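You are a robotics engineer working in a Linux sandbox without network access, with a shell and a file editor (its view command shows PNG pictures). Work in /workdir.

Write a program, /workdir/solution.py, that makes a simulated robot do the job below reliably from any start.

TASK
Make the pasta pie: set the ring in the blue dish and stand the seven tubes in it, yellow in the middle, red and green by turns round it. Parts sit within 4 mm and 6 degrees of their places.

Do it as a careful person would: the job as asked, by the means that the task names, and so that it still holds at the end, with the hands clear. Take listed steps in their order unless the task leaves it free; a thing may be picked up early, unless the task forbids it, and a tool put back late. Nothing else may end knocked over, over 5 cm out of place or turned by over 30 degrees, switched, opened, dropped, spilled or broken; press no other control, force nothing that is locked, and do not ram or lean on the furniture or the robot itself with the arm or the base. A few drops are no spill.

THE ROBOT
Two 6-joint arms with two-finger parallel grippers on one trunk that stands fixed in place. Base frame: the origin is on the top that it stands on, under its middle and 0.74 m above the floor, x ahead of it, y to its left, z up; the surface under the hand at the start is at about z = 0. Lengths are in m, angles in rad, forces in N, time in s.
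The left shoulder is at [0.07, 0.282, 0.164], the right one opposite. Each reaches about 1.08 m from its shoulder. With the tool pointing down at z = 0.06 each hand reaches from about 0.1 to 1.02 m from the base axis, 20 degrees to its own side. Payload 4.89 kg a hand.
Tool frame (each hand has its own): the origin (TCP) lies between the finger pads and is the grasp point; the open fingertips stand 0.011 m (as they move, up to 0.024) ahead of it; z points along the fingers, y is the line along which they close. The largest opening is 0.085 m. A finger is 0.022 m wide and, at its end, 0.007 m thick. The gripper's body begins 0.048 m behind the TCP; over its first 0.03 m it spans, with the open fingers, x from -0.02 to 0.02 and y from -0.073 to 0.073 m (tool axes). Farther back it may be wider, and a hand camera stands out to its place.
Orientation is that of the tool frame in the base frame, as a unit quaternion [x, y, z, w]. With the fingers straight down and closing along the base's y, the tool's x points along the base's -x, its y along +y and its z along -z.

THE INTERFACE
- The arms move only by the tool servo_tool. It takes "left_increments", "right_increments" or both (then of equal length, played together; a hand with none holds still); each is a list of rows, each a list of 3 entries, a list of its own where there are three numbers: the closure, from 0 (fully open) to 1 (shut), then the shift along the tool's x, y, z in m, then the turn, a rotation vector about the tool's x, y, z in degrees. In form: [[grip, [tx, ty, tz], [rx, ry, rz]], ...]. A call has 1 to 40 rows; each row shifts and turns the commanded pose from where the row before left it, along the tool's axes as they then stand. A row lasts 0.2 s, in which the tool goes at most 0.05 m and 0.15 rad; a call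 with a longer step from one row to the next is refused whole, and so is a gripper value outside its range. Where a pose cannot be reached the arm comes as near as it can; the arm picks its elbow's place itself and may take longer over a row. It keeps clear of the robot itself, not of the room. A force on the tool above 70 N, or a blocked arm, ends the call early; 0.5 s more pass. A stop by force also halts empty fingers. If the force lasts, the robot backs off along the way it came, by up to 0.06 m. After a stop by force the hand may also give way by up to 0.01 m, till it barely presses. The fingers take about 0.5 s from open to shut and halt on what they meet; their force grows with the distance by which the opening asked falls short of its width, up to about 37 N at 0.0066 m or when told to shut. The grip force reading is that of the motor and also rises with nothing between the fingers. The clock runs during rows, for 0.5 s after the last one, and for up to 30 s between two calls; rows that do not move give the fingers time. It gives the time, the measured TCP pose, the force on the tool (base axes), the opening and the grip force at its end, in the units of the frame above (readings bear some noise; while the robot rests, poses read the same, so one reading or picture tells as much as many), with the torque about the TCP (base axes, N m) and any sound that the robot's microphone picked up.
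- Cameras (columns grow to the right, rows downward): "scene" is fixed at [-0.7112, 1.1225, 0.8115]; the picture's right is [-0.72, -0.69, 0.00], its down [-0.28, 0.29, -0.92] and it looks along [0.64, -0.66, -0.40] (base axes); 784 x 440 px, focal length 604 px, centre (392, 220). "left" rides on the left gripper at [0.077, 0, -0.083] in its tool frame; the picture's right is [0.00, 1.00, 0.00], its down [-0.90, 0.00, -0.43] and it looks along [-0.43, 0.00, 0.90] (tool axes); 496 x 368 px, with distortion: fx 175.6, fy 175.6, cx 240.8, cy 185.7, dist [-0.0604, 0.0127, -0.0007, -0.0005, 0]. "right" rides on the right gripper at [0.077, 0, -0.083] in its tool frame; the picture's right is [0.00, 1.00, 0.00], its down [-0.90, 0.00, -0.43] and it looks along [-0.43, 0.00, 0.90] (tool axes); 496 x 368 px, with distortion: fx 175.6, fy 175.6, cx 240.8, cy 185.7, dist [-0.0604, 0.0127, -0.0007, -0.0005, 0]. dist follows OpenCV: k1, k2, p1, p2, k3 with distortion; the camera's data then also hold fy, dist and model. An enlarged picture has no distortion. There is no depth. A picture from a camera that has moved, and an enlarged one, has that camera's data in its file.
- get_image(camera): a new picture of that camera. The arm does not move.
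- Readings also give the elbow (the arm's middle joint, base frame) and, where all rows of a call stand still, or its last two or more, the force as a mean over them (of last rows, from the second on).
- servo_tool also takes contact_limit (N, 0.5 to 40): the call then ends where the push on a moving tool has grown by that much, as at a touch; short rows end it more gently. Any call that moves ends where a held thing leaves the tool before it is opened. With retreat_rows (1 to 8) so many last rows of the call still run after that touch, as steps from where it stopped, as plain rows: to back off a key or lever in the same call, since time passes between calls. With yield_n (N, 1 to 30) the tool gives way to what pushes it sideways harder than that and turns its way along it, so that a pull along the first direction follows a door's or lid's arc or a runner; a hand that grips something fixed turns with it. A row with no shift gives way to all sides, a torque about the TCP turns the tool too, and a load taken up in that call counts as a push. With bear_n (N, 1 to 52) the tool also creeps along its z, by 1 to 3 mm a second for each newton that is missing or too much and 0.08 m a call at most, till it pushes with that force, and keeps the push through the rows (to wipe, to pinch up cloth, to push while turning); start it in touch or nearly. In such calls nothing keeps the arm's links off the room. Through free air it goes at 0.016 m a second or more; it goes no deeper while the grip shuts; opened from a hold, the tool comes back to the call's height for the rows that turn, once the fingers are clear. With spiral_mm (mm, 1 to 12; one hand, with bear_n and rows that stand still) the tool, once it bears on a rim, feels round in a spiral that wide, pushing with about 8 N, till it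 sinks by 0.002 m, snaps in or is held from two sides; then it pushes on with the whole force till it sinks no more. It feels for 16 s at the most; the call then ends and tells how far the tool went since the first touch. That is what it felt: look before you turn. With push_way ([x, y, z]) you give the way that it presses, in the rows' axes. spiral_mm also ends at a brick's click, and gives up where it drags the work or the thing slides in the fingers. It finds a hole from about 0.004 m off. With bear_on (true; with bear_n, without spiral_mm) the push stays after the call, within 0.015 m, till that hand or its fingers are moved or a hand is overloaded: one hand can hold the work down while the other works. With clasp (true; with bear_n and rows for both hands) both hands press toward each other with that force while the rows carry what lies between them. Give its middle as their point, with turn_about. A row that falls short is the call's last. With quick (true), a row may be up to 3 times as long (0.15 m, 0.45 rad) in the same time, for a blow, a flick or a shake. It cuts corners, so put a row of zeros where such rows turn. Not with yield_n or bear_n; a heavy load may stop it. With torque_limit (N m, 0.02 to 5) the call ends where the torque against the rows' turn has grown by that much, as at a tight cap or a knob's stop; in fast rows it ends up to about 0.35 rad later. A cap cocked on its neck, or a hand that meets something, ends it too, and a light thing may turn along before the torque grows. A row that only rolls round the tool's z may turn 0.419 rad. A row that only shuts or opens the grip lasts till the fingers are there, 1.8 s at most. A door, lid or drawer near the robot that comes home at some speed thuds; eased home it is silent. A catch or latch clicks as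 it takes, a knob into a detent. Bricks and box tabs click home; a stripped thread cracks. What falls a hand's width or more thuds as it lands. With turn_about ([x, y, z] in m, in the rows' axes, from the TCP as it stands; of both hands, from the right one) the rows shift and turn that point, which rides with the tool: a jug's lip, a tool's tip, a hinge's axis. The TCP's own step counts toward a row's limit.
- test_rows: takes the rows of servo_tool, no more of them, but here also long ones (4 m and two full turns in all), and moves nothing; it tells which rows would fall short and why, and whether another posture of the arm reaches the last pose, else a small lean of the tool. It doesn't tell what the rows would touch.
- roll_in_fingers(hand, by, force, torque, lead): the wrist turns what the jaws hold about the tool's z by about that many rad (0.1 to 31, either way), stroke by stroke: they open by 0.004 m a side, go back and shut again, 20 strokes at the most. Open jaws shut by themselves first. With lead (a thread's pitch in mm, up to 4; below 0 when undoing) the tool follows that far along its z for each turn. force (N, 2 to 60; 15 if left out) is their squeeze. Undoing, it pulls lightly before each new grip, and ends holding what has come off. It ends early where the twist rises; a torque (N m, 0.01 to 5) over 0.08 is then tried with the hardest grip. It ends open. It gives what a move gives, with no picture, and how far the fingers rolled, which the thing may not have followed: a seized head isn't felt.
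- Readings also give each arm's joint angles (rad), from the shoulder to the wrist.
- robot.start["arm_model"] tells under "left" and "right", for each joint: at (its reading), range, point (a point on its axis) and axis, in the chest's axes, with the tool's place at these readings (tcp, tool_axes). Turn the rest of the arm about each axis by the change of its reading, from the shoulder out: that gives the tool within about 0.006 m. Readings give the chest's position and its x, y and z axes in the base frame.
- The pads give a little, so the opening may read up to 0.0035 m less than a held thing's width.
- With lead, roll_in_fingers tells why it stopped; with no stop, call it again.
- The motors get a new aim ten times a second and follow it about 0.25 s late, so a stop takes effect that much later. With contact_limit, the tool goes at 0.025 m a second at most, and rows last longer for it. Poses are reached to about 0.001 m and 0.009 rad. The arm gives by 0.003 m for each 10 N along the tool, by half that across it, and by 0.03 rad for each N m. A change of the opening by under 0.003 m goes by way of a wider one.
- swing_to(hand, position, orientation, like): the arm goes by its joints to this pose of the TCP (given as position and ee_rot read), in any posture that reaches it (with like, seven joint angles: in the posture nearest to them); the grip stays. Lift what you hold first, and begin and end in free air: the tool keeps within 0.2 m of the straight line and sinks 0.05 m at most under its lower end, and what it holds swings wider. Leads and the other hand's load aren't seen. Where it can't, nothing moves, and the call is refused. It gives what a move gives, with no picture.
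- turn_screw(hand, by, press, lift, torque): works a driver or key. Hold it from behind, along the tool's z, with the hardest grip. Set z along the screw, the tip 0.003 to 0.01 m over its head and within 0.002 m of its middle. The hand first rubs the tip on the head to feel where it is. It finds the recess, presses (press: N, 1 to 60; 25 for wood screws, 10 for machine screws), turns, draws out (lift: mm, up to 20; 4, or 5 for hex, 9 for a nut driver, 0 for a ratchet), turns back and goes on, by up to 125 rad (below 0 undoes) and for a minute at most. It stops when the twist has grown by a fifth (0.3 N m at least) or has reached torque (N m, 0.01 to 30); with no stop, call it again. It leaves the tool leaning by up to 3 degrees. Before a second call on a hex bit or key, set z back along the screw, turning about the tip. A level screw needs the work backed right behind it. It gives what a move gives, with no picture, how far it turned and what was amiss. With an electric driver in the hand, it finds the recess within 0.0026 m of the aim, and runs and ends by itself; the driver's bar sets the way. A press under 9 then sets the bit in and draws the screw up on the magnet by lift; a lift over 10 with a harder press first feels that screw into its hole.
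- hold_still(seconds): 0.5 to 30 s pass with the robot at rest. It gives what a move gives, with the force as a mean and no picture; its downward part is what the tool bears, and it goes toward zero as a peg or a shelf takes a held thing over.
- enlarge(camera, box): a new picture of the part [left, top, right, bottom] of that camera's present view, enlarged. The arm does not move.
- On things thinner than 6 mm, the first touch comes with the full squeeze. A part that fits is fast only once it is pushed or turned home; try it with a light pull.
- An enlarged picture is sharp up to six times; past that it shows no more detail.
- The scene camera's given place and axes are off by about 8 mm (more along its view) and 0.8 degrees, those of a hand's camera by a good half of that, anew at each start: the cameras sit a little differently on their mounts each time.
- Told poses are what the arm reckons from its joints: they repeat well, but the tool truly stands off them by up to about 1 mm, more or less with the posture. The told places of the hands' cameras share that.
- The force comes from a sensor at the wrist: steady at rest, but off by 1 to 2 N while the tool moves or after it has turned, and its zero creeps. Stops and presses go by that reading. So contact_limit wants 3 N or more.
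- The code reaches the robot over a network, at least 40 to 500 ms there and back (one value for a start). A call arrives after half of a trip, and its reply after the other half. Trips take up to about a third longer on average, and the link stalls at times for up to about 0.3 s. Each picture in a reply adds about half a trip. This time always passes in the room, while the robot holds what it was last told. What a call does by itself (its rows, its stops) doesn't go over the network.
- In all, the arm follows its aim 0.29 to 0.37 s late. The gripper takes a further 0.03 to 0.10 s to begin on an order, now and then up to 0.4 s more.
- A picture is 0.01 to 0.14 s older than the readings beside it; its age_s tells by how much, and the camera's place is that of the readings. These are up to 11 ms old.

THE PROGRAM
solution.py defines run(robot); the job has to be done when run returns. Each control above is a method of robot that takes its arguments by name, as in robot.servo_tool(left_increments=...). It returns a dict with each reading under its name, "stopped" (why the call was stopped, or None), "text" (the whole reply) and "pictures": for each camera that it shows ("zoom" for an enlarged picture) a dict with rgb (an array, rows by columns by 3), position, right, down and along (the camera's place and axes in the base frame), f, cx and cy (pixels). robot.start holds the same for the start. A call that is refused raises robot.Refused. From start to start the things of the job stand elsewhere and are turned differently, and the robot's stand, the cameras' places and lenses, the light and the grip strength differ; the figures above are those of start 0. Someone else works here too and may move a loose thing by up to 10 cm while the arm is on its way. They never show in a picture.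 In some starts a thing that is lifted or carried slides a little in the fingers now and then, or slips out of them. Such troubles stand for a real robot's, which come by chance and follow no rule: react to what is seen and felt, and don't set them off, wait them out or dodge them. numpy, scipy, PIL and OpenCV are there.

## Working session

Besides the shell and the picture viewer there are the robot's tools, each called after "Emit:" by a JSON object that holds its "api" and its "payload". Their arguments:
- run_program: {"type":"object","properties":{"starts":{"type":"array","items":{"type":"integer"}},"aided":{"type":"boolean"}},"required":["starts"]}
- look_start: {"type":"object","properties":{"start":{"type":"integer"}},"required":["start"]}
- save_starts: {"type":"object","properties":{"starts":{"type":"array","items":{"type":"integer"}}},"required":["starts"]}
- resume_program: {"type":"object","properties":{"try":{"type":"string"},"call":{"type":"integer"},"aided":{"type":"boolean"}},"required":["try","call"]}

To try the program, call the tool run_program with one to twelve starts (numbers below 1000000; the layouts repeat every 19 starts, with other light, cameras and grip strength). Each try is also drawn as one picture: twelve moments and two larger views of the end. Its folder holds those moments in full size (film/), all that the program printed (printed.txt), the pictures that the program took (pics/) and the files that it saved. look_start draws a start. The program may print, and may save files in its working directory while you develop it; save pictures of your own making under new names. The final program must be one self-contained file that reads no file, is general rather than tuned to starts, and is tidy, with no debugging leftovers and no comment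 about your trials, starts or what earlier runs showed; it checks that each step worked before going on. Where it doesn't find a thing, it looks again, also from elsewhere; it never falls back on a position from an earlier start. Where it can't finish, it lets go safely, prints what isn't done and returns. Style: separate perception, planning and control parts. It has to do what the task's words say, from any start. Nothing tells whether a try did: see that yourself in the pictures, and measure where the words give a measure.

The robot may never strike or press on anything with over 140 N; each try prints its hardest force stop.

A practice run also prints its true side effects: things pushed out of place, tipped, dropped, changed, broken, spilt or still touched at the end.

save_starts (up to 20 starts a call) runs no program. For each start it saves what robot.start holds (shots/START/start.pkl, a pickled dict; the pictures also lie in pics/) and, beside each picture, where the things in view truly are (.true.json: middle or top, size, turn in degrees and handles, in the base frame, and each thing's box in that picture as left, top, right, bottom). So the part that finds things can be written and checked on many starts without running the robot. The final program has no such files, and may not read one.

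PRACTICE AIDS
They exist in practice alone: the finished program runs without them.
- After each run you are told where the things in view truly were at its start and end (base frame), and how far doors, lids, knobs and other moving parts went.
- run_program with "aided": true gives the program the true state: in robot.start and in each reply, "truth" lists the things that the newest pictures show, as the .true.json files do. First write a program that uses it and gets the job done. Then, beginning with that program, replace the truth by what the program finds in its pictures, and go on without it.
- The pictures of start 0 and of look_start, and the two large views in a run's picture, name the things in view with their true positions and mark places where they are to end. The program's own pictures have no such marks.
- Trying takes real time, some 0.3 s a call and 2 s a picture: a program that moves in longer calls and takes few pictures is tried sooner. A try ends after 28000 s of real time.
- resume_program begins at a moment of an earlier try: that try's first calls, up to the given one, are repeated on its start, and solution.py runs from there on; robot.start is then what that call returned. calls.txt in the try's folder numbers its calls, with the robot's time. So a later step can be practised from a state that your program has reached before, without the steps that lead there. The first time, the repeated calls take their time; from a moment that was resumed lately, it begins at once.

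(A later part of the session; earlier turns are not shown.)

```bash
cd /workdir/dev; wc -l p*.py; cat p0_common.py; cat p1_perception.py
```

```text
  215 p0_common.py
  701 p1_perception.py
  401 p2_planning.py
  463 p3_control.py
 1780 total
"""Pasta pie: set the baking ring in the blue dish and stand seven tubes in it.

The program works in rounds. Each round it looks at the table and into the dish
with the hand cameras, does the next step that is still missing, and so checks
the step before it. The file has four parts: shapes, perception, planning and
control. Lengths are in metres and angles in radians; a pose is a 4 x 4 matrix
in the base frame.
"""
import copy
import itertools
from contextlib import suppress
from dataclasses import dataclass, field, replace

import cv2
import numpy as np
from scipy.ndimage import gaussian_filter1d, map_coordinates
from scipy.optimize import least_squares
from scipy.spatial.transform import Rotation

# =============================================================================
# Shapes
# =============================================================================

DEG = np.pi / 180
UP = np.array([0.0, 0.0, 1.0])

TUBE_RADIUS, TUBE_LENGTH = 0.015, 0.048
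FILLING_RADIUS, FILLING_DEPTH, LIP_DEPTH = 0.01263, 0.0015, 0.00085
RING_RADIUS, RING_WALL, RING_HEIGHT = 0.048, 0.003, 0.034  # radius to mid-wall
CLASP_REACH, CLASP_HALF = 0.056, np.array([0.0056, 0.01, 0.01])
DISH_RADIUS, DISH_BORE, DISH_HEIGHT, DISH_FLOOR = 0.0599, 0.051, 0.0167, 0.008
TABLE_HALF = np.array([0.4, 0.6])
BOARD_HALF = np.array([0.065, 0.07, 0.005])
LEAFLET_WIDTH, LEAFLET_LENGTH, LEAFLET_DEPTH, LEAFLET_LEAN = 0.42, 0.297, 0.195, 30 * DEG

# The pie as the leaflet draws it: the ring's clasp as seen from the robot, then
# each tube in the leaflet's order, with its bearing from the clasp (None: middle).
CLASP_BEARING = -110 * DEG
TUBE_PITCH = 0.031
RECIPE = (("green", 140), ("red", 80), ("red", 200), ("green", 260),
          ("yellow", None), ("green", 20), ("red", 320))
COLOURS = ("green", "red", "yellow")
TOLERANCE = 0.004

FULL_OPENING = 0.085


def unit(vectors):
    return vectors / np.maximum(np.linalg.norm(vectors, axis=-1, keepdims=True), 1e-12)


def heading(angles):
    """Level unit vectors at these bearings."""
    angles = np.asarray(angles, float)
    return np.stack([np.cos(angles), np.sin(angles), np.zeros_like(angles)], -1)


def round_about(count):
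    return np.arange(count) * 2 * np.pi / count


def lattice(*ranges):
    """Every combination of the given values, one to a row."""
    return np.stack(np.meshgrid(*ranges, indexing="ij"), -1).reshape(-1, len(ranges)).astype(float)


def level_gap(a, b):
    return np.linalg.norm(np.asarray(a)[..., :2] - np.asarray(b)[..., :2], axis=-1)


def turn(vector):
    return Rotation.from_rotvec(vector).as_matrix()


def turn_between(a, b):
    """Rotation vector that takes pose a to pose b, in the axes of a."""
    return Rotation.from_matrix(a[:3, :3].T @ b[:3, :3]).as_rotvec()


def tipped(axis):
    """The least rotation that takes the vertical to this axis."""
    return turn(unit(np.cross(UP, axis)) * np.arccos(np.clip(axis[2], -1, 1)))


def wrapped(angle):
    return (angle + np.pi) % (2 * np.pi) - np.pi


def make_pose(position, axes=None):
    pose = np.eye(4)
    pose[:3, 3] = position
    if axes is not None:
        pose[:3, :3] = axes
    return pose


def shifted(pose, shift):
    return make_pose(pose[:3, 3] + shift, pose[:3, :3])


def place(pose, points):
    """Points given in the frame of a pose, in the base frame."""
    return points @ pose[:3, :3].T + pose[:3, 3]


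def within(pose, points):
    """Points given in the base frame, in the frame of a pose."""
    return (points - pose[:3, 3]) @ pose[:3, :3]


def between(a, b, share):
    return make_pose(a[:3, 3] + share * (b[:3, 3] - a[:3, 3]), a[:3, :3] @ turn(share * turn_between(a, b)))


def steps(a, b, length, angle):
    """Poses along the straight way from a to b (without a), at most so far apart."""
    count = int(np.ceil(max(np.linalg.norm(b[:3, 3] - a[:3, 3]) / length,
                            np.linalg.norm(turn_between(a, b)) / angle, 1)))
    return [between(a, b, (k + 1) / count) for k in range(count)]


def pointing_down(yaw=0.0, pitch=0.0):
    """Tool axes with the fingers down; a positive pitch swings the view backward."""
    return turn(yaw * UP) @ np.diag([-1.0, 1.0, -1.0]) @ turn([0.0, pitch, 0.0])


def fingertip(opening):
    """How far the fingertips stand ahead of the TCP."""
    return float(np.interp(opening, [0.0, 0.017, 0.03, 0.043, 0.06, 0.085],
                           [0.024, 0.0242, 0.0236, 0.0224, 0.019, 0.011]))


def hand_boxes(opening):
    """The gripper and its camera as boxes (x, y and z ranges) in the tool frame."""
    pad, tip = opening / 2, fingertip(opening)
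    finger = [((-0.011, 0.011), (pad, pad + 0.007), (tip - 0.038, tip)),
              ((-0.007, 0.007), (pad + 0.007, pad + 0.0135), (tip - 0.04, tip - 0.007)),
              ((-0.014, 0.014), (pad, pad + 0.033), (-0.048, tip - 0.04))]
    mirrored = [(x, (-y[1], -y[0]), z) for x, y, z in finger]
    return finger + mirrored + [((-0.02, 0.02), (-0.073, 0.073), (-0.09, -0.048)),
                                ((-0.054, -0.03), (-0.02, 0.02), (-0.118, -0.078)),
                                ((0.06, 0.093), (-0.014, 0.014), (-0.115, -0.081))]


@dataclass(eq=False)
class Tube:
    colour: str
    centre: np.ndarray
    axis: np.ndarray = field(default_factory=UP.copy)

    @property
    def upright(self):
        return abs(self.axis[2]) > np.cos(5 * DEG)

    @property
    def top(self):
        return self.centre + self.axis * TUBE_LENGTH / 2

    @property
    def pose(self):
        across = unit(np.cross(self.axis, [1.0, 0.0, 0.0] if abs(self.axis[2]) > 0.7 else UP))
        return make_pose(self.centre, np.c_[across, np.cross(self.axis, across), self.axis])

    def moved(self, pose):
        return Tube(self.colour, place(pose, self.centre), pose[:3, :3] @ self.axis)

    def surface(self, margin=0.0):
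        rim = heading(round_about(12)) * (TUBE_RADIUS + margin)
        levels = np.linspace(-1, 1, 3) * (TUBE_LENGTH / 2 + margin)
        return place(self.pose, np.vstack([rim + UP * level for level in levels]))


@dataclass(eq=False)
class Ring:
    pose: np.ndarray  # of its foot, with x toward the clasp
    clasp_seen: bool = True

    @property
    def centre(self):
        return place(self.pose, UP * RING_HEIGHT / 2)

    @property
    def top(self):
        return place(self.pose, UP * RING_HEIGHT)

    @property
    def axis(self):
        return self.pose[:3, 2]

    @property
    def bearing(self):
        return np.arctan2(self.pose[1, 0], self.pose[0, 0])

    def moved(self, pose):
        return replace(self, pose=pose @ self.pose)

    def surface(self):
        rim = heading(round_about(36)) * (RING_RADIUS + RING_WALL / 2)
        return place(self.pose, np.vstack([rim, rim + UP * RING_HEIGHT]))


def ring_at(centre, axis=UP):
    return Ring(make_pose(centre - axis * RING_HEIGHT / 2, tipped(axis)), clasp_seen=False)


@dataclass
class Scene:
    """What stands where. The dish and the leaflet are placed by their feet, the table by its middle."""
    table: np.ndarray = None
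    leaflet: np.ndarray = None
    dish: np.ndarray = None
    ring: Ring = None
    boards: list = field(default_factory=list)
    loose: list = field(default_factory=list)  # tubes outside the dish
    in_dish: list = field(default_factory=list)
# =============================================================================
# Perception
# =============================================================================

def ramp(values, low, high):
    return np.clip((values - low) / (high - low), 0.0, 1.0)


def mean_seen(values, axis=-1, least=1):
    """Mean that leaves out what was not seen, and falls off where under `least` values were."""
    return np.nansum(values, axis) / np.maximum(np.sum(~np.isnan(values), axis), least)


def colour_layers(rgb):
    """Per-pixel features: memberships of the colours, and channels for finding edges."""
    image = cv2.GaussianBlur(rgb.astype(np.float32), (0, 0), 0.8)
    red, green, blue = np.moveaxis(image, -1, 0)
    hue, saturation, value = np.moveaxis(cv2.cvtColor(image / 255, cv2.COLOR_RGB2HSV), -1, 0)
    hue = (hue + 60) % 360 - 60
    lit = ramp(value, 0.05, 0.1)

    def band(low, high):
        return ramp(hue, low - 2, low + 2) * ramp(hue, high + 2, high - 2) * lit

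    return {"red": band(-4, 21) * ramp(saturation - 0.013 * np.maximum(hue, 5), 0.3, 0.39),
            "yellow": band(32, 59) * ramp(saturation + 0.011 * np.minimum(hue, 48), 0.85, 0.92),
            "green": band(61, 140) * ramp(saturation, 0.18, 0.26),
            "blue": band(200, 250) * ramp(saturation, 0.25, 0.4),
            "pale": ramp(saturation, 0.28, 0.18) * ramp(value, 0.25, 0.4),
            "hue": hue, "saturation": saturation.copy(),
            "log red": np.log(red + 8), "log blue": np.log(blue + 8),
            "whiteness": blue - (red + green) / 4, "blue over red": blue - red}


class View:
    """A picture free of distortion. What it does not show reads as NaN."""

    def __init__(self, picture, mount):
        self.told_position = np.asarray(picture["position"], float)
        self.told_axes = np.array([picture["right"], picture["down"], picture["along"]], float)
        self.focal = picture["f"]
        self.middle = np.array([picture["cx"], picture["cy"]]) - 0.5
        self.layers = colour_layers(picture["rgb"])
        self.set_mount(mount)

    def set_mount(self, mount):
        """Apply how the camera sits off its told place: a shift and a turn in its own axes."""
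        self.position = self.told_position + mount[:3] @ self.told_axes
        self.axes = turn(mount[3:]).T @ self.told_axes

    def project(self, points):
        local = (points - self.position) @ self.axes.T
        return local[..., :2] / np.maximum(local[..., 2:], 1e-3) * self.focal + self.middle

    def on_plane(self, pixels, origin, normal=UP):
        """Where the rays of these pixels meet a plane."""
        rays = ((pixels - self.middle) / self.focal) @ self.axes[:2] + self.axes[2]
        return self.position + rays * ((origin - self.position) @ normal / (rays @ normal))[..., None]

    def pixel_size(self, point):
        return (point - self.position) @ self.axes[2] / self.focal

    def sample(self, layer, points):
        pixels = self.project(points)
        return map_coordinates(self.layers[layer], [pixels[..., 1], pixels[..., 0]], order=1, cval=np.nan)

    def covered_by(self, solids):
        """The pixels within the convex hulls of these sets of points."""
        covered = np.zeros(self.layers["red"].shape, np.uint8)
        for points in solids:
            if np.max((points - self.position) @ self.axes[2]) > 0.02:
                cv2.fillConvexPoly(covered, cv2.convexHull(np.round(self.project(points)).astype(np.int32)), 1)
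        return covered

    def with_layers(self, layers):
        view = copy.copy(self)
        view.layers = {**self.layers, **layers}
        return view

    def without(self, solids, layers=None):
        """A copy in which what these sets of points cover counts as not seen."""
        hidden = self.covered_by(solids)
        return self.with_layers({name: np.where(hidden, np.float32(np.nan), self.layers[name])
                                 for name in layers or self.layers})

    def blobs(self, layer, height, least_area):
        """(area, middle) of each patch of a colour, taken to lie at this height."""
        _, _, stats, middles = cv2.connectedComponentsWithStats((self.layers[layer] > 0.5).astype(np.uint8))
        points = self.on_plane(middles[1:], UP * height)
        sizes = self.pixel_size(points)
        areas = stats[1:, cv2.CC_STAT_AREA] * sizes ** 2
        return [(area, point) for area, point, size in zip(areas, points, sizes) if area > least_area and size > 0]


def best_of(score, trials):
    values = np.concatenate([score(part) for part in np.array_split(trials, len(trials) // 2000 + 1)])
    return trials[np.argmax(values)], float(values.max())


def climb(score, start, spread, rounds=6):
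    """Maximise a score over rows of parameters, by ever narrower clouds of trials."""
    clouds = np.random.default_rng(0).uniform(-1, 1, (rounds, 30 * np.count_nonzero(spread), len(start)))
    clouds[:, 0] = 0
    best, value = np.asarray(start, float), 0.0
    for k, cloud in enumerate(clouds):
        best, value = best_of(score, best + cloud * spread * 0.08 ** (k / (rounds - 1)))
    return best, value


def laid_out(trials, points):
    """Points of a thing on the table, for each row of (x, y, yaw)."""
    points = np.asarray(points)
    ahead, aside = heading(trials[:, 2])[:, None], heading(trials[:, 2] + np.pi / 2)[:, None]
    return (trials * [1, 1, 0])[:, None] + points[:, :1] * ahead + points[:, 1:2] * aside + points[:, 2:] * UP


# --- Circles: the rims of the dish and of the ring, and the tubes' fillings ---

def circle_edge(view, layer, centre, axis, radius, reach, least_step, first=False):
    """Pixels near a circle where a layer falls most steeply on the way out; with `first`, to a new low."""
    size = view.pixel_size(centre)
    if size <= 0:
        return np.zeros((0, 2))
    spokes = heading(round_about(120)) @ tipped(axis).T
    reach = max(reach, 2.5 * size)
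    radii = radius + np.arange(-reach, reach, size / 2)
    profile = view.sample(layer, centre + spokes[:, None] * radii[:, None])
    if first:
        profile = np.minimum.accumulate(profile, axis=1)
    fall = np.nan_to_num(-2 * gaussian_filter1d(profile, 1.5, axis=1, order=1, mode="nearest"))
    peak = np.clip(fall.argmax(1), 1, len(radii) - 2)
    before, at, after = (fall[np.arange(len(peak)), peak + k] for k in (-1, 0, 1))
    finer = np.clip(0.5 * (before - after) / np.minimum(before - 2 * at + after, -1e-9), -1, 1)
    good = (at > least_step) & (at >= np.maximum(before, after)) & ~np.isnan(profile).any(1)
    return view.project(centre + spokes * (radii[peak] + finer * size / 2)[:, None])[good]


def off_circle(view, pixels, centre, radius, normal=UP):
    return np.linalg.norm(view.on_plane(pixels, centre, normal) - centre, axis=-1) - radius


def robust_fit(misfit, start, scale):
    return least_squares(lambda x: misfit(x) / scale, start, loss="cauchy", x_scale=1e-3, max_nfev=40).x


def fit_dish(views, guess, calibrate=False):
    """Fit the rim of the dish. Returns its foot, the camera's mount and the share of the rim that fits.

    With `calibrate`, the views come from one camera in several poses and its mount is fitted too.
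    """
    def off_rim(x):
        for view in views if calibrate else ():
            view.set_mount(x[2:])
        return [off_circle(view, pixels, np.r_[x[:2], DISH_HEIGHT], DISH_RADIUS) for view, pixels in zip(views, edges)]

    start = np.r_[guess[:2], np.zeros(6 if calibrate else 0)]
    x = start
    for reach in (0.02, 0.008, 0.003, 0.0015) if calibrate else (0.007, 0.003, 0.0015):
        edges = [circle_edge(view, "blue over red", np.r_[x[:2], DISH_HEIGHT], UP, DISH_RADIUS, reach, 2.5)
< truncated lines 381-628 >
...ALF[1], top), lattice(shares * BOARD_HALF[0], [-y, y], top)])

    spots = table_points(scene, 0.012, 0.04)
    patches = spots[:, None] + lattice([-0.03, 0, 0.03], [-0.03, 0, 0.03], [2 * BOARD_HALF[2]])
    spots = spots[mean_seen(np.hstack([view.sample("pale", patches) for view in views])) > 0.2]
    boards = []
    while len(spots) and len(boards) < 2:
        trials = np.vstack([spots + UP * yaw for yaw in np.arange(0, 90, 10) * DEG])
        rough, _ = best_of(bright_outline(views, outline(0.012), outline(-0.012)), trials)
        fine = bright_outline(views, outline(0.003), outline(-0.003))
        (x, y, yaw), value = max((climb(fine, rough + UP * quarter, [0.015, 0.015, 12 * DEG], 8)
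                                  for quarter in (0, np.pi / 2)), key=lambda fit: fit[1])
        if value < 0.5:
            break
        boards.append(make_pose([x, y, BOARD_HALF[2]], turn(yaw * UP)))
        spots = spots[level_gap(spots, [x, y]) > 0.11]
    return boards


def find_ring(views, scene):
    """Rough place of the ring, from its dark wall; its lean and its clasp are left open."""
    spokes = heading(round_about(24))

    def score(trials):
        """For rows of the centre's x, y and z and the axis's x and y."""
        axes = unit(np.c_[trials[:, 3:], np.ones(len(trials))])[:, None]
        outward = unit(spokes - axes * (axes * spokes).sum(-1, keepdims=True))
        wall, darker = trials[:, None, :3] + outward * RING_RADIUS, []
        for view in views:
            sight = view.position - wall
            breadth = np.abs((sight * outward).sum(-1) / (sight * axes).sum(-1)) * RING_HEIGHT
            beside = outward * (0.007 + breadth / 2)[..., None]
            around = np.minimum(view.sample("log red", wall + beside), view.sample("log red", wall - beside))
            darker.append(np.clip(2 * (around - view.sample("log red", wall)), -0.5, 1)
                          - 0.7 * view.sample("blue", wall))
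        return mean_seen(np.array(darker), axis=0).mean(-1)

    spots, fits = table_points(scene, 0.009, 0.04), []
    for lean in (np.zeros(3), *heading(round_about(6)) * 0.35):
        height = RING_HEIGHT / 2 + RING_RADIUS * np.linalg.norm(lean)
        rough, _ = best_of(score, np.c_[spots + UP * height, np.tile(lean[:2], (len(spots), 1))])
        fits.append(climb(score, rough, [0.01, 0.01, 0.01, 0.25, 0.25], 8))
        if fits[-1][1] > 0.36:
            break
    best, value = max(fits, key=lambda fit: fit[1])
    return ring_at(np.r_[best[:2], max(best[2] + 0.004, RING_HEIGHT / 2)]) if value > 0.25 else None


# --- Tubes --------------------------------------------------------------------

def tube_samples():
    """Sample points of a tube as seen by a camera: its side, rim, filling and surround.

    Their coordinates run toward the camera, across the tube, along it, and along its picture.
    """
    def arc(angles, radius, along, outward=0.0):
        return [(radius * np.cos(a), (radius + outward) * np.sin(a), along, -outward * np.cos(a)) for a in angles]

    half, lengthwise = TUBE_LENGTH / 2, np.linspace(-0.0205, 0.0205, 5)
    front = np.arcsin(np.linspace(-0.84, 0.84, 5))
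    side = sum((arc(front, TUBE_RADIUS, along) for along in lengthwise), [])
    rim = arc(round_about(8), (TUBE_RADIUS + FILLING_RADIUS) / 2, half)
    filling = arc(round_about(8), FILLING_RADIUS - 0.003, half)
    surround = (arc(front, TUBE_RADIUS, -half, 0.0025) + arc(front + np.pi, TUBE_RADIUS, half, 0.0025)
                + sum((arc([-np.pi / 2, np.pi / 2], TUBE_RADIUS, along, 0.0025) for along in lengthwise), []))
    return [np.array(part) for part in (side, rim, filling, surround)]


TUBE_SAMPLES = tube_samples()


def tube_axes(trials):
    return heading(trials[..., 3]) * np.sin(trials[..., 4:5]) + UP * np.cos(trials[..., 4:5])


def grain_along(view, points, axes):
    """How well the grain of the picture runs along these axes at these points: 1 along, 0 across."""
    x, y = np.moveaxis(unit(view.project(points + axes[:, None] * 0.001) - view.project(points)), -1, 0)
    return (1 + view.sample("grain cos", points) * (x * x - y * y) + view.sample("grain sin", points) * 2 * x * y) / 2


def tube_score(views, colour, doubt=0.25):
    """A score for rows of (x, y, z, bearing, tilt): the overlap of such a tube with its colour, and with its ribs.

    The greater the doubt, the more of the tube has to be in sight for a high score.
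    """
    def score(trials):
        centres, axes = trials[:, :3], tube_axes(trials)
        shared, joint = 0.0, doubt
        for view in views:
            sight = unit(view.position - centres)
            end_on = (sight * axes).sum(-1)
            along = axes * np.where(end_on < 0, -1, 1)[:, None]
            across = unit(np.cross(along, sight))
            frames = np.stack([np.cross(across, along), across, along, np.cross(sight, across)], 1)
            side, rim, filling, surround = (centres[:, None] + part @ frames for part in TUBE_SAMPLES)
            ribbed = grain_along(view, side, axes) if "grain cos" in view.layers else 1.0
            for coloured, area in ((view.sample(colour, side) * ribbed, np.sqrt(np.maximum(1 - end_on ** 2, 0))),
                                   (view.sample(colour, rim), 0.14 * np.abs(end_on))):
                shared = shared + area * np.nan_to_num(coloured).mean(-1)
                joint = joint + area * (~np.isnan(coloured)).mean(-1)
            wrong = view.sample(colour, filling) + 0.5 * (1 - view.sample("pale", filling)) * np.abs(axes[:, 2:])
            joint = joint + 0.35 * np.abs(end_on) * np.nan_to_num(wrong).mean(-1)
            joint = joint + 0.5 * np.nan_to_num(view.sample(colour, surround)).mean(-1)
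        return shared / joint
    return score


def fit_tube(views, colour, near):
    """The tube that best explains a patch of colour, and its score."""
    around = near + lattice([-0.03, 0, 0.03], [-0.03, 0, 0.03], [0])
    views = [view for view in views if not np.isnan(view.sample("pale", around)).all()]
    if not views:
        return None, 0.0
    score, offsets, fits = tube_score(views, colour), np.arange(-0.03, 0.031, 0.006), []
    for floor in (0.0, 2 * BOARD_HALF[2]):
        for height, bearings, tilt in ((TUBE_LENGTH / 2, [0], 0), (TUBE_RADIUS, round_about(6) / 2, np.pi / 2)):
            rough, _ = best_of(score, lattice(near[0] + offsets, near[1] + offsets, [floor + height], bearings, [tilt]))
            fits.append(climb(score, rough, [0.006, 0.006, 0, tilt / 4, 0], 5))
    best, value = max(fits, key=lambda fit: fit[1])
    return Tube(colour, best[:3], tube_axes(best)), value


def sauce_outline(scene):
    """Points round the sauce, and round the place of the ring, whose wall mirrors it."""
    spokes = heading(round_about(24))
    return scene.dish + UP * DISH_FLOOR + np.vstack([spokes * DISH_RADIUS, spokes * RING_RADIUS + UP * RING_HEIGHT])


def find_tubes(views, scene, wanted, known=()):
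    """Tubes outside the dish, other than the known ones, that lie where `wanted` holds; the surest first."""
    taken = [*scene.in_dish, *known]
    views = [view.without([sauce_outline(scene)], ["red"]).without([tube.surface(0.004) for tube in taken], COLOURS)
             for view in views]
    found = []
    for colour in COLOURS:
        tried = []
        for _ in range(10):
            patches = [(area, point) for view in views for area, point in view.blobs(colour, 0.022, 1.5e-4)
                       if wanted(point) and all(level_gap(point, other) > 0.015 for other in tried)]
            if not patches:
                break
            point = max(patches, key=lambda patch: patch[0])[1]
            tube, value = fit_tube(views, colour, point)
            if (value > 0.33 and not in_the_dish(scene, tube.centre)
                    and all(np.linalg.norm(tube.centre - other.centre) > 0.024 for other in taken)):
                found.append((value, tube))
                taken.append(tube)
                views = [view.without([tube.surface(0.003)], COLOURS) for view in views]
            else:
                tried.append(point)
    return [tube for _, tube in sorted(found, key=lambda entry: -entry[0])]


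def find_sauce_hue(views, scene):
    """The hue in which a camera shows the sauce, from its views of the empty dish."""
    offsets = np.linspace(-0.022, 0.022, 9)
    return np.nanmedian([view.sample("hue", scene.dish + lattice(offsets, offsets, [DISH_FLOOR])) for view in views])


def against_sauce(view, scene, sauce_hue):
    """A close view of the dish made fit to tell tubes from sauce: they are more orange, and their ribs give a grain."""
    def blurred(layer, sigma):
        return cv2.GaussianBlur(layer, (0, 0), sigma)

    layers = view.layers
    hue = blurred(layers["hue"].clip(-5, 30), 1.5)
    orange = ramp(hue - sauce_hue, 0.6, 2.2) * ramp(hue, 24, 20) * ramp(layers["saturation"], 0.2, 0.3)
    down, right = np.gradient(layers["log red"] - blurred(layers["log red"], 3))
    strength = down ** 2 + right ** 2 + 1e-6
    return view.with_layers({"red": np.where(view.covered_by([sauce_outline(scene)]), orange, layers["red"]),
                             "grain cos": blurred((down ** 2 - right ** 2) / strength, 3),
                             "grain sin": blurred(-2 * down * right / strength, 3)})


def fit_fallen(views, scene, colour):
    """The tube of this colour, at any height and slant over the dish, that best fits the views, and its score."""
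    score, offsets, fits = tube_score(views, colour, len(views) / 2), np.arange(-0.048, 0.049, 0.008), []
    slants = (([0], 0), (round_about(8), 50), (round_about(6) / 2, 90))
    for height in DISH_FLOOR + np.linspace(TUBE_RADIUS, 1.5 * TUBE_LENGTH, 6):
        trials = np.vstack([lattice(scene.dish[0] + offsets, scene.dish[1] + offsets, [height], bearings, [tilt * DEG])
                            for bearings, tilt in slants])
        fits.append(climb(score, best_of(score, trials)[0], [0.006, 0.006, 0.008, 0.4, 0.5]))
    best, value = climb(score, max(fits, key=lambda fit: fit[1])[0], [0.003, 0.003, 0.005, 0.2, 0.25])
    if best[2] < DISH_FLOOR + TUBE_RADIUS + 0.003:
        best[[2, 4]] = DISH_FLOOR + TUBE_RADIUS, np.pi / 2
        best, value = climb(score, best, [0.003, 0.003, 0.0, 0.15, 0.0])
    return Tube(colour, best[:3], tube_axes(best)), value


def find_fallen(views, scene, sauce_hue):
    """Tubes that lie or lean in the dish, or on the tubes that stand in it."""
    views, fallen = [against_sauce(view, scene, sauce_hue) for view in views], []
    while len(scene.in_dish + fallen) < len(RECIPE):
        known = [tube.surface(0.002) for tube in scene.loose + scene.in_dish + fallen]
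        bare = [view.without(known, COLOURS) for view in views]
        fits = [fit_fallen(bare, scene, colour) for colour in COLOURS
                if any(in_the_dish(scene, point) for view in bare for _, point in view.blobs(colour, 0.045, 2.5e-4))]
        fits = [fit for fit in fits if fit[1] > 0.36 and in_the_dish(scene, fit[0].centre)]
        if not fits:
            break
        fallen.append(max(fits, key=lambda fit: fit[1])[0])
    return fallen


# --- Keeping the scene up to date ---------------------------------------------

def in_the_dish(scene, point):
    return level_gap(point, scene.dish) < DISH_RADIUS


def ring_is_in_dish(scene):
    return scene.ring is not None and level_gap(scene.ring.centre, scene.dish) < 0.008


def read_table(views, scene, tubes):
    """Read the scene, all but the contents of the dish, from wide views. Returns whether everything was found."""
    scene.leaflet = find_leaflet(views)
    views = without_leaflet(views, scene.leaflet)
    dish = find_dish(views)
    if dish is None:
        return False
    if scene.table is None:
        scene.table = find_table(views, dish)
    if scene.dish is None or level_gap(dish, scene.dish) > 0.006:
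        move_dish(scene, dish)
    if not tubes:
        return True
    scene.boards = find_boards(views, scene)
    if not ring_is_in_dish(scene):
        scene.ring = find_ring(views, scene)
    scene.loose = find_tubes(views, scene, lambda point: (np.abs(point - scene.table)[:2] < TABLE_HALF + 0.02).all())
    return scene.ring is not None and len(scene.loose + scene.in_dish) >= len(RECIPE)


def read_near(views, scene, near, reach=0.075):
    """Read the loose tubes round a point anew from close views. Returns whether all were where they had been."""
    views = without_leaflet(views, scene.leaflet)
    seen = [tube for tube in find_standing(views, scene, near, reach + 0.03) if not in_the_dish(scene, tube.centre)]
    farther = [tube for tube in scene.loose if level_gap(tube.centre, near) > reach]
    seen += find_tubes(views, scene, lambda point: level_gap(point, near) < reach, seen + farther)

    def has_match(tube, others):
        return any(other.colour == tube.colour and level_gap(other.centre, tube.centre) < 0.02 for other in others)

    def in_sight(tube):
        return any(np.isnan(view.sample("pale", tube.surface())).mean() < 0.25 for view in views)

    before = scene.loose
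    scene.loose = seen + [tube for tube in before
                          if not has_match(tube, seen) and (tube in farther or not in_sight(tube))]
    return len(before) == len(scene.loose) and all(has_match(tube, before) for tube in seen)


def ring_round(views, scene, tubes):
    """The ring in the dish, where these tubes stand in it and hide a part of it."""
    tops = [tube.top + lattice([0], [0], [-0.014, 0])[:, None] + heading(round_about(12)) * 0.016 for tube in tubes]
    bare = [view.without([top.reshape(-1, 3) for top in tops]) for view in views]
    ring, _ = fit_rim(bare, scene.ring, 0.004, (1, 1, 0, 0, 0, 0))
    return with_clasp(bare, ring or scene.ring)


def read_pie(views, scene, sauce_hue):
    """Read what the dish holds from close views."""
    scene.in_dish = find_standing(views, scene, scene.dish, DISH_RADIUS)
    scene.in_dish += find_fallen(views, scene, sauce_hue)
    if ring_is_in_dish(scene) and scene.in_dish:
        scene.ring = ring_round(views, scene, scene.in_dish)
        return
    ring = fit_ring(views, scene, scene.dish + UP * (DISH_FLOOR + RING_HEIGHT / 2), 0.006)
    if ring or ring_is_in_dish(scene):
        scene.ring = ring


def move_dish(scene, foot):
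    if scene.dish is not None:
        shift = make_pose(foot - scene.dish)
        scene.in_dish = [tube.moved(shift) for tube in scene.in_dish]
        if ring_is_in_dish(scene):
            scene.ring = scene.ring.moved(shift)
    scene.dish = foot


def remember(scene, thing):
    if isinstance(thing, Ring):
        scene.ring = thing
    else:
        scene.loose.append(thing)


def forget(scene, thing):
    scene.loose = [tube for tube in scene.loose if tube is not thing]
    scene.in_dish = [tube for tube in scene.in_dish if tube is not thing]
    if thing is scene.ring:
        scene.ring = None
```

```bash
cd /workdir/dev; sed -n 160,420p p1_perception.py
```

```text
                 for view in views]
        x = robust_fit(lambda v: np.concatenate(off_rim(v) + [0.01 * (v - start)]), x, reach / 6)
    shares = [np.sum(np.abs(off) < 0.0005) / 120 for off in off_rim(x)]
    return np.r_[x[:2], 0.0], x[2:], min(shares)


def fit_filling(views, guess, shifts=np.eye(3), turns=np.zeros((0, 3))):
    """Shift and turn a guess of a tube, along and about these axes, until its filling fits the views.

    Returns the tube and the share of the filling's edge that fits.
    """
    def unpack(x):
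        return guess.top + x[:len(shifts)] @ shifts, turn(x[len(shifts):] @ turns) @ guess.axis

    def off_edge(x):
        """The filling lies below the pasta's lip, which hides its near side."""
        top, axis = unpack(x)
        return np.concatenate([np.maximum(*(off_circle(view, pixels, top - axis * depth, FILLING_RADIUS, axis)
                                            for depth in (LIP_DEPTH, FILLING_DEPTH)))
                               for view, pixels in zip(views, edges)])

    x = np.zeros(len(shifts) + len(turns))
    for reach in (0.005, 0.003, 0.002, 0.0015):
        edges = [circle_edge(view, "whiteness", *unpack(x), FILLING_RADIUS - reach / 3, reach, 1, first=True)
                 for view in views]
        hold = np.repeat([1e4 * reach ** 2, reach], [len(shifts), len(turns)])
        x = robust_fit(lambda v: np.r_[off_edge(v), hold * v], x, reach / 3)
    top, axis = unpack(x)
    share = np.sum(np.abs(off_edge(x)) < 0.0006) / (120 * len(views))
    return Tube(guess.colour, top - axis * TUBE_LENGTH / 2, axis), share


def fit_held_tube(view, guess, tool):
    """A tube between the fingers, where it may have slid or, more rarely, swung; None if it is not seen."""
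    slid, share = fit_filling([view], guess)
    swung, swung_share = fit_filling([view], slid, turns=tool[None, :3, 1])
    if swung_share > share + 0.03:
        slid, share = swung, swung_share
    return slid if share > 0.6 else None


def rim_colour(views, top):
    """The colour of the pasta round a filling, or None."""
    rim = top + heading(round_about(36)) * (TUBE_RADIUS + FILLING_RADIUS) / 2
    hue, saturation = (np.nanmedian([view.sample(layer, rim) for view in views]) for layer in ("hue", "saturation"))
    if saturation < 0.2 or not -10 < hue < 150:
        return None
    return "red" if hue < 33 else "yellow" if hue < 66 else "green"


def white_discs(view, near, reach, height):
    """Places at this height round which the view turns from white to coloured at a filling's radius."""
    offsets, spokes = np.arange(-reach, reach, 0.0015), heading(round_about(16))
    spots = lattice(near[0] + offsets, near[1] + offsets, [height])
    inner, outer = (view.sample("whiteness", spots[:, None] + spokes * radius) for radius in (0.0105, 0.014))
    scores = np.nan_to_num(ramp((inner - outer) / (np.abs(inner) + 10), 0.1, 0.5)).mean(1)
    while scores.max() > 0.7:
        spot = spots[np.argmax(scores)]
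        scores[level_gap(spots, spot) < 0.015] = 0
        yield spot


def find_standing(views, scene, near, reach):
    """The standing tubes that close views show near a point, placed exactly by their fillings."""
    tubes = []
    for view in views:
        for spot in white_discs(view, near, reach + 0.005, TUBE_LENGTH + 0.006):
            if any(level_gap(spot, tube.centre) < 0.018 for tube in tubes):
                continue
            tube, share = fit_filling([view], Tube("", spot - UP * TUBE_LENGTH / 2))
            tube.colour = rim_colour([view], tube.top) if share > 0.7 else None
            if tube.colour is None or level_gap(tube.top, near) > reach:
                continue
            floors = np.array([DISH_FLOOR] if in_the_dish(scene, tube.top) else [0.0, 2 * BOARD_HALF[2]])
            drop = min(tube.top[2] - TUBE_LENGTH - floors, key=abs)
            if abs(drop) < 0.004:
                tube.centre += view.on_plane(view.project(tube.top), tube.top - UP * drop) - tube.top
                tubes.append(fit_filling(views, tube, np.eye(3)[:2])[0])
            elif not in_the_dish(scene, tube.top):
                tubes.append(tube)
    return tubes


def ring_edge(view, top, axis, reach):
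    """Pixels near a circle where a thin grey band, the ring's rim, runs along it."""
    spokes = heading(round_about(120)) @ tipped(axis).T
    radii = RING_RADIUS + np.arange(-reach, reach, 0.00015)

    def shade(offset):
        points = top + spokes[:, None] * (radii + offset * RING_WALL)[:, None]
        red, blue = view.sample("log red", points), view.sample("log blue", points)
        return np.array([(blue + red) / 2, 3 * (blue - red)])

    inside, inner, outer, outside = map(shade, (-0.7, -0.3, 0.3, 0.7))
    sides = np.sqrt([np.hypot(*(inner - inside)), np.hypot(*(outer - outside))])
    coloured = np.abs(inner[1] - outer[1]) + np.maximum(np.abs(inner[1] + outer[1]) - 1.5, 0)
    band = np.nan_to_num((sides.min(0) + sides.mean(0)) / 2 - 0.4 * coloured)
    return view.project(top + spokes * radii[band.argmax(1)][:, None])[band.max(1) > 0.4]


def fit_rim(views, guess, reach, freedoms, frame=None):
    """Move a guess of the ring until its rim fits these close views. Returns it (or None) and the share that fits.

    `freedoms` tells which of the three shifts and three turns of a frame (that of its top, if none) are allowed.
    """
    def unpack(x):
        motion = np.asarray(freedoms) * x
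        return Ring(frame @ make_pose(motion[:3], turn(motion[3:] / RING_RADIUS)) @ np.linalg.inv(frame) @ guess.pose)

    def off_rim(x):
        ring = unpack(x)
        return np.concatenate([off_circle(view, pixels, ring.top, RING_RADIUS, ring.axis)
                               for view, pixels in zip(views, edges)])

    frame = make_pose(guess.top) if frame is None else frame
    x = np.zeros(6)
    for span, hold in ((reach, 0.5), (reach / 2, 0.25), (0.003, 0.08), (0.002, 0.02), (0.0015, 0.02)):
        edges = [ring_edge(view, unpack(x).top, unpack(x).axis, span) for view in views]
        x = robust_fit(lambda v: np.r_[off_rim(v), np.repeat(hold * v[2:], 16)], x, span / 4)
    fitting = np.sum(np.abs(off_rim(x)) < 0.0007)
    return unpack(x) if fitting >= max(0.6 * len(off_rim(x)), 35 * len(views)) else None, fitting / (120 * len(views))


def blue_share(views, ring):
    """How much of this ring's wall, where it is seen from the side, shows the blue of the dish."""
    spokes = heading(round_about(60)) @ ring.pose[:3, :3].T
    wall, blue = ring.top - ring.axis * 0.009 + spokes * RING_RADIUS, []
    for view in views:
        breadth = np.abs((unit(view.position - wall) * spokes).sum(1))
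        blue.append(view.sample("blue", wall[breadth > 0.5 * breadth.max()]))
    return mean_seen(np.hstack(blue))


def fit_ring(views, scene, near, reach):
    """The ring whose centre is near this point, flat or aslant; None if it is not there."""
    fits = []
    for lean in (np.zeros(3), *heading(round_about(5)) * 0.3):
        fits.append(fit_rim(views, ring_at(near, unit(UP + lean)), reach, (1, 1, 1, 1, 1, 0)))
        if fits[-1][1] > 0.7:
            break
    ring, share = max(fits, key=lambda fit: fit[1])
    if ring is None or blue_share(views, ring) > 0.4 * share:
        return None
    floor = DISH_FLOOR if in_the_dish(scene, ring.centre) else 0.0
    if abs(ring.pose[2, 3] - floor) < 0.003 and ring.axis[2] > np.cos(3.5 * DEG):
        ring = fit_rim(views, Ring(make_pose(np.r_[ring.top[:2], floor])), 0.003, (1, 1, 0, 0, 0, 0))[0] or ring
    return with_clasp(views, ring)


def with_clasp(views, ring):
    """The ring, turned to where the bright top of its clasp stands out from the rim."""
    def outline(inset):
        x, y = CLASP_HALF[:2] - inset
        edge = np.vstack([lattice([-0.002, 0.001, 0.004], [-y, y], [0]), lattice([x], [-0.007, 0, 0.007], [0])])
        return place(ring.pose, laid_out(lattice([0], [0], bearings), edge + [CLASP_REACH, 0.0, RING_HEIGHT]))

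    def brightness(inset):
        return np.hstack([view.sample("log red", outline(inset)) + view.sample("log blue", outline(inset))
                          for view in views])

    bearings = round_about(720)
    rises = [brightness(inset) - brightness(-inset) for inset in (0.0007, 0.002)]
    merits = sum(mean_seen(np.sign(rise) * np.sqrt(np.abs(rise)), least=6) for rise in rises)
    return Ring(ring.pose @ make_pose(np.zeros(3), turn(UP * bearings[np.argmax(merits)])))


# --- Things on the table ------------------------------------------------------

def find_table(views, dish):
    """The middle of the table: level with the dish, and midway between the edges where the warm wood ends."""
    def warmth(offset):
        points = lattice(middles + offset, np.arange(0.2, 0.5, 0.02), [0.0])[:, [1, 0, 2]].reshape(len(middles), -1, 3)
        return np.array([view.sample("log red", points) - view.sample("log blue", points) for view in views])

    middles = np.arange(-0.2, 0.2, 0.005)
    edges = sum(mean_seen(warmth(side * (TABLE_HALF[1] - step)) - warmth(side * (TABLE_HALF[1] + step)), axis=(0, 2))
                for side in (-1, 1) for step in (0.005, 0.02))
    return np.array([dish[0], middles[np.argmax(edges)], 0.0])


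def bright_outline(views, inside, outside):
    """A score for how much brighter than its surround a flat thing is, all along its edge."""
    def score(trials):
        inner, outer = laid_out(trials, inside), laid_out(trials, outside)
        steps_up = [np.clip(2 * (view.sample("log blue", inner) - view.sample("log blue", outer)), -1, 1)
                    for view in views]
        return mean_seen(np.array(steps_up), axis=0).mean(-1)
    return score


def leaflet_point(across, along):
    """A point of the sheet, from the middle of its foot; x runs to the back."""
    across, along = np.broadcast_arrays(across, along)
    return np.stack([along * np.sin(LEAFLET_LEAN), across, along * np.cos(LEAFLET_LEAN)], -1)


def find_leaflet(views):
    def outline(inset):
        half, along = LEAFLET_WIDTH / 2, np.linspace(0.02, 0.14, 4)
        return np.vstack([leaflet_point(np.linspace(0.01 - half, half - 0.01, 16), inset),
                          leaflet_point(half - inset, along), leaflet_point(inset - half, along)])

    trials = lattice(np.arange(0.25, 0.72, 0.015), np.arange(-0.3, 0.31, 0.025), np.arange(-28, 29, 4) * DEG)
    rough, _ = best_of(bright_outline(views, outline(0.012), outline(-0.025)), trials)
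    (x, y, yaw), value = climb(bright_outline(views, outline(0.005), outline(-0.008)), rough, [0.02, 0.03, 4 * DEG], 8)
    return make_pose([x, y, 0.0], turn(yaw * UP)) if value > 0.45 else None


def clear_of_leaflet(points, leaflet, margin):
    if leaflet is None:
        return np.ones(np.shape(points)[:-1], bool)
    local = within(leaflet, points * [1, 1, 0])
    return (local[..., 0] < -margin) | (np.abs(local[..., 1]) > LEAFLET_WIDTH / 2 + margin)


def without_leaflet(views, leaflet):
    if leaflet is None:
        return views
    sheet = leaflet_point(np.array([-0.5, 0.5, 0.5, -0.5]) * LEAFLET_WIDTH, np.array([0.01, 0.01, 0.3, 0.3]))
    return [view.without([place(leaflet, sheet)]) for view in views]


def table_points(scene, step, margin):
    """A grid over the table, clear of the leaflet and of the robot's feet."""
    points = scene.table + lattice(*(np.arange(margin - half, half - margin, step) for half in TABLE_HALF), [0.0])
    feet = np.array([[0.0, 0.0], [0.06, 0.42], [0.06, -0.42]])
    free = level_gap(points[:, None], feet).min(1) > 0.04 + margin
    return points[free & clear_of_leaflet(points, scene.leaflet, margin)]


def find_dish(views):
    spokes = heading(round_about(24))
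    rim, beyond = spokes * (DISH_RADIUS - 0.004) + UP * DISH_HEIGHT, spokes * (DISH_RADIUS + 0.008) + UP * DISH_HEIGHT

    def score(trials):
        return mean_seen(np.hstack([view.sample("blue", laid_out(trials, rim))
                                    - view.sample("blue", laid_out(trials, beyond)) for view in views]), least=24)

    rough, _ = best_of(score, lattice(np.arange(0.08, 0.65, 0.008), np.arange(-0.5, 0.5, 0.008), [0.0]))
    foot, value = climb(score, rough, [0.008, 0.008, 0.0])
    return foot if value > 0.3 else None


def find_boards(views, scene):
    def outline(inset):
        (x, y), shares = BOARD_HALF[:2] - inset, np.linspace(-0.75, 0.75, 4)
        top = [2 * BOARD_HALF[2]]
        return np.vstack([lattice([-x, x], shares * BOARD_HALF[1], top), lattice(shares * BOARD_HALF[0], [-y, y], top)])

    spots = table_points(scene, 0.012, 0.04)
    patches = spots[:, None] + lattice([-0.03, 0, 0.03], [-0.03, 0, 0.03], [2 * BOARD_HALF[2]])
    spots = spots[mean_seen(np.hstack([view.sample("pale", patches) for view in views])) > 0.2]
    boards = []
    while len(spots) and len(boards) < 2:
        trials = np.vstack([spots + UP * yaw for yaw in np.arange(0, 90, 10) * DEG])
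        rough, _ = best_of(bright_outline(views, outline(0.012), outline(-0.012)), trials)
        fine = bright_outline(views, outline(0.003), outline(-0.003))
        (x, y, yaw), value = max((climb(fine, rough + UP * quarter, [0.015, 0.015, 12 * DEG], 8)
                                  for quarter in (0, np.pi / 2)), key=lambda fit: fit[1])
        if value < 0.5:
            break
```

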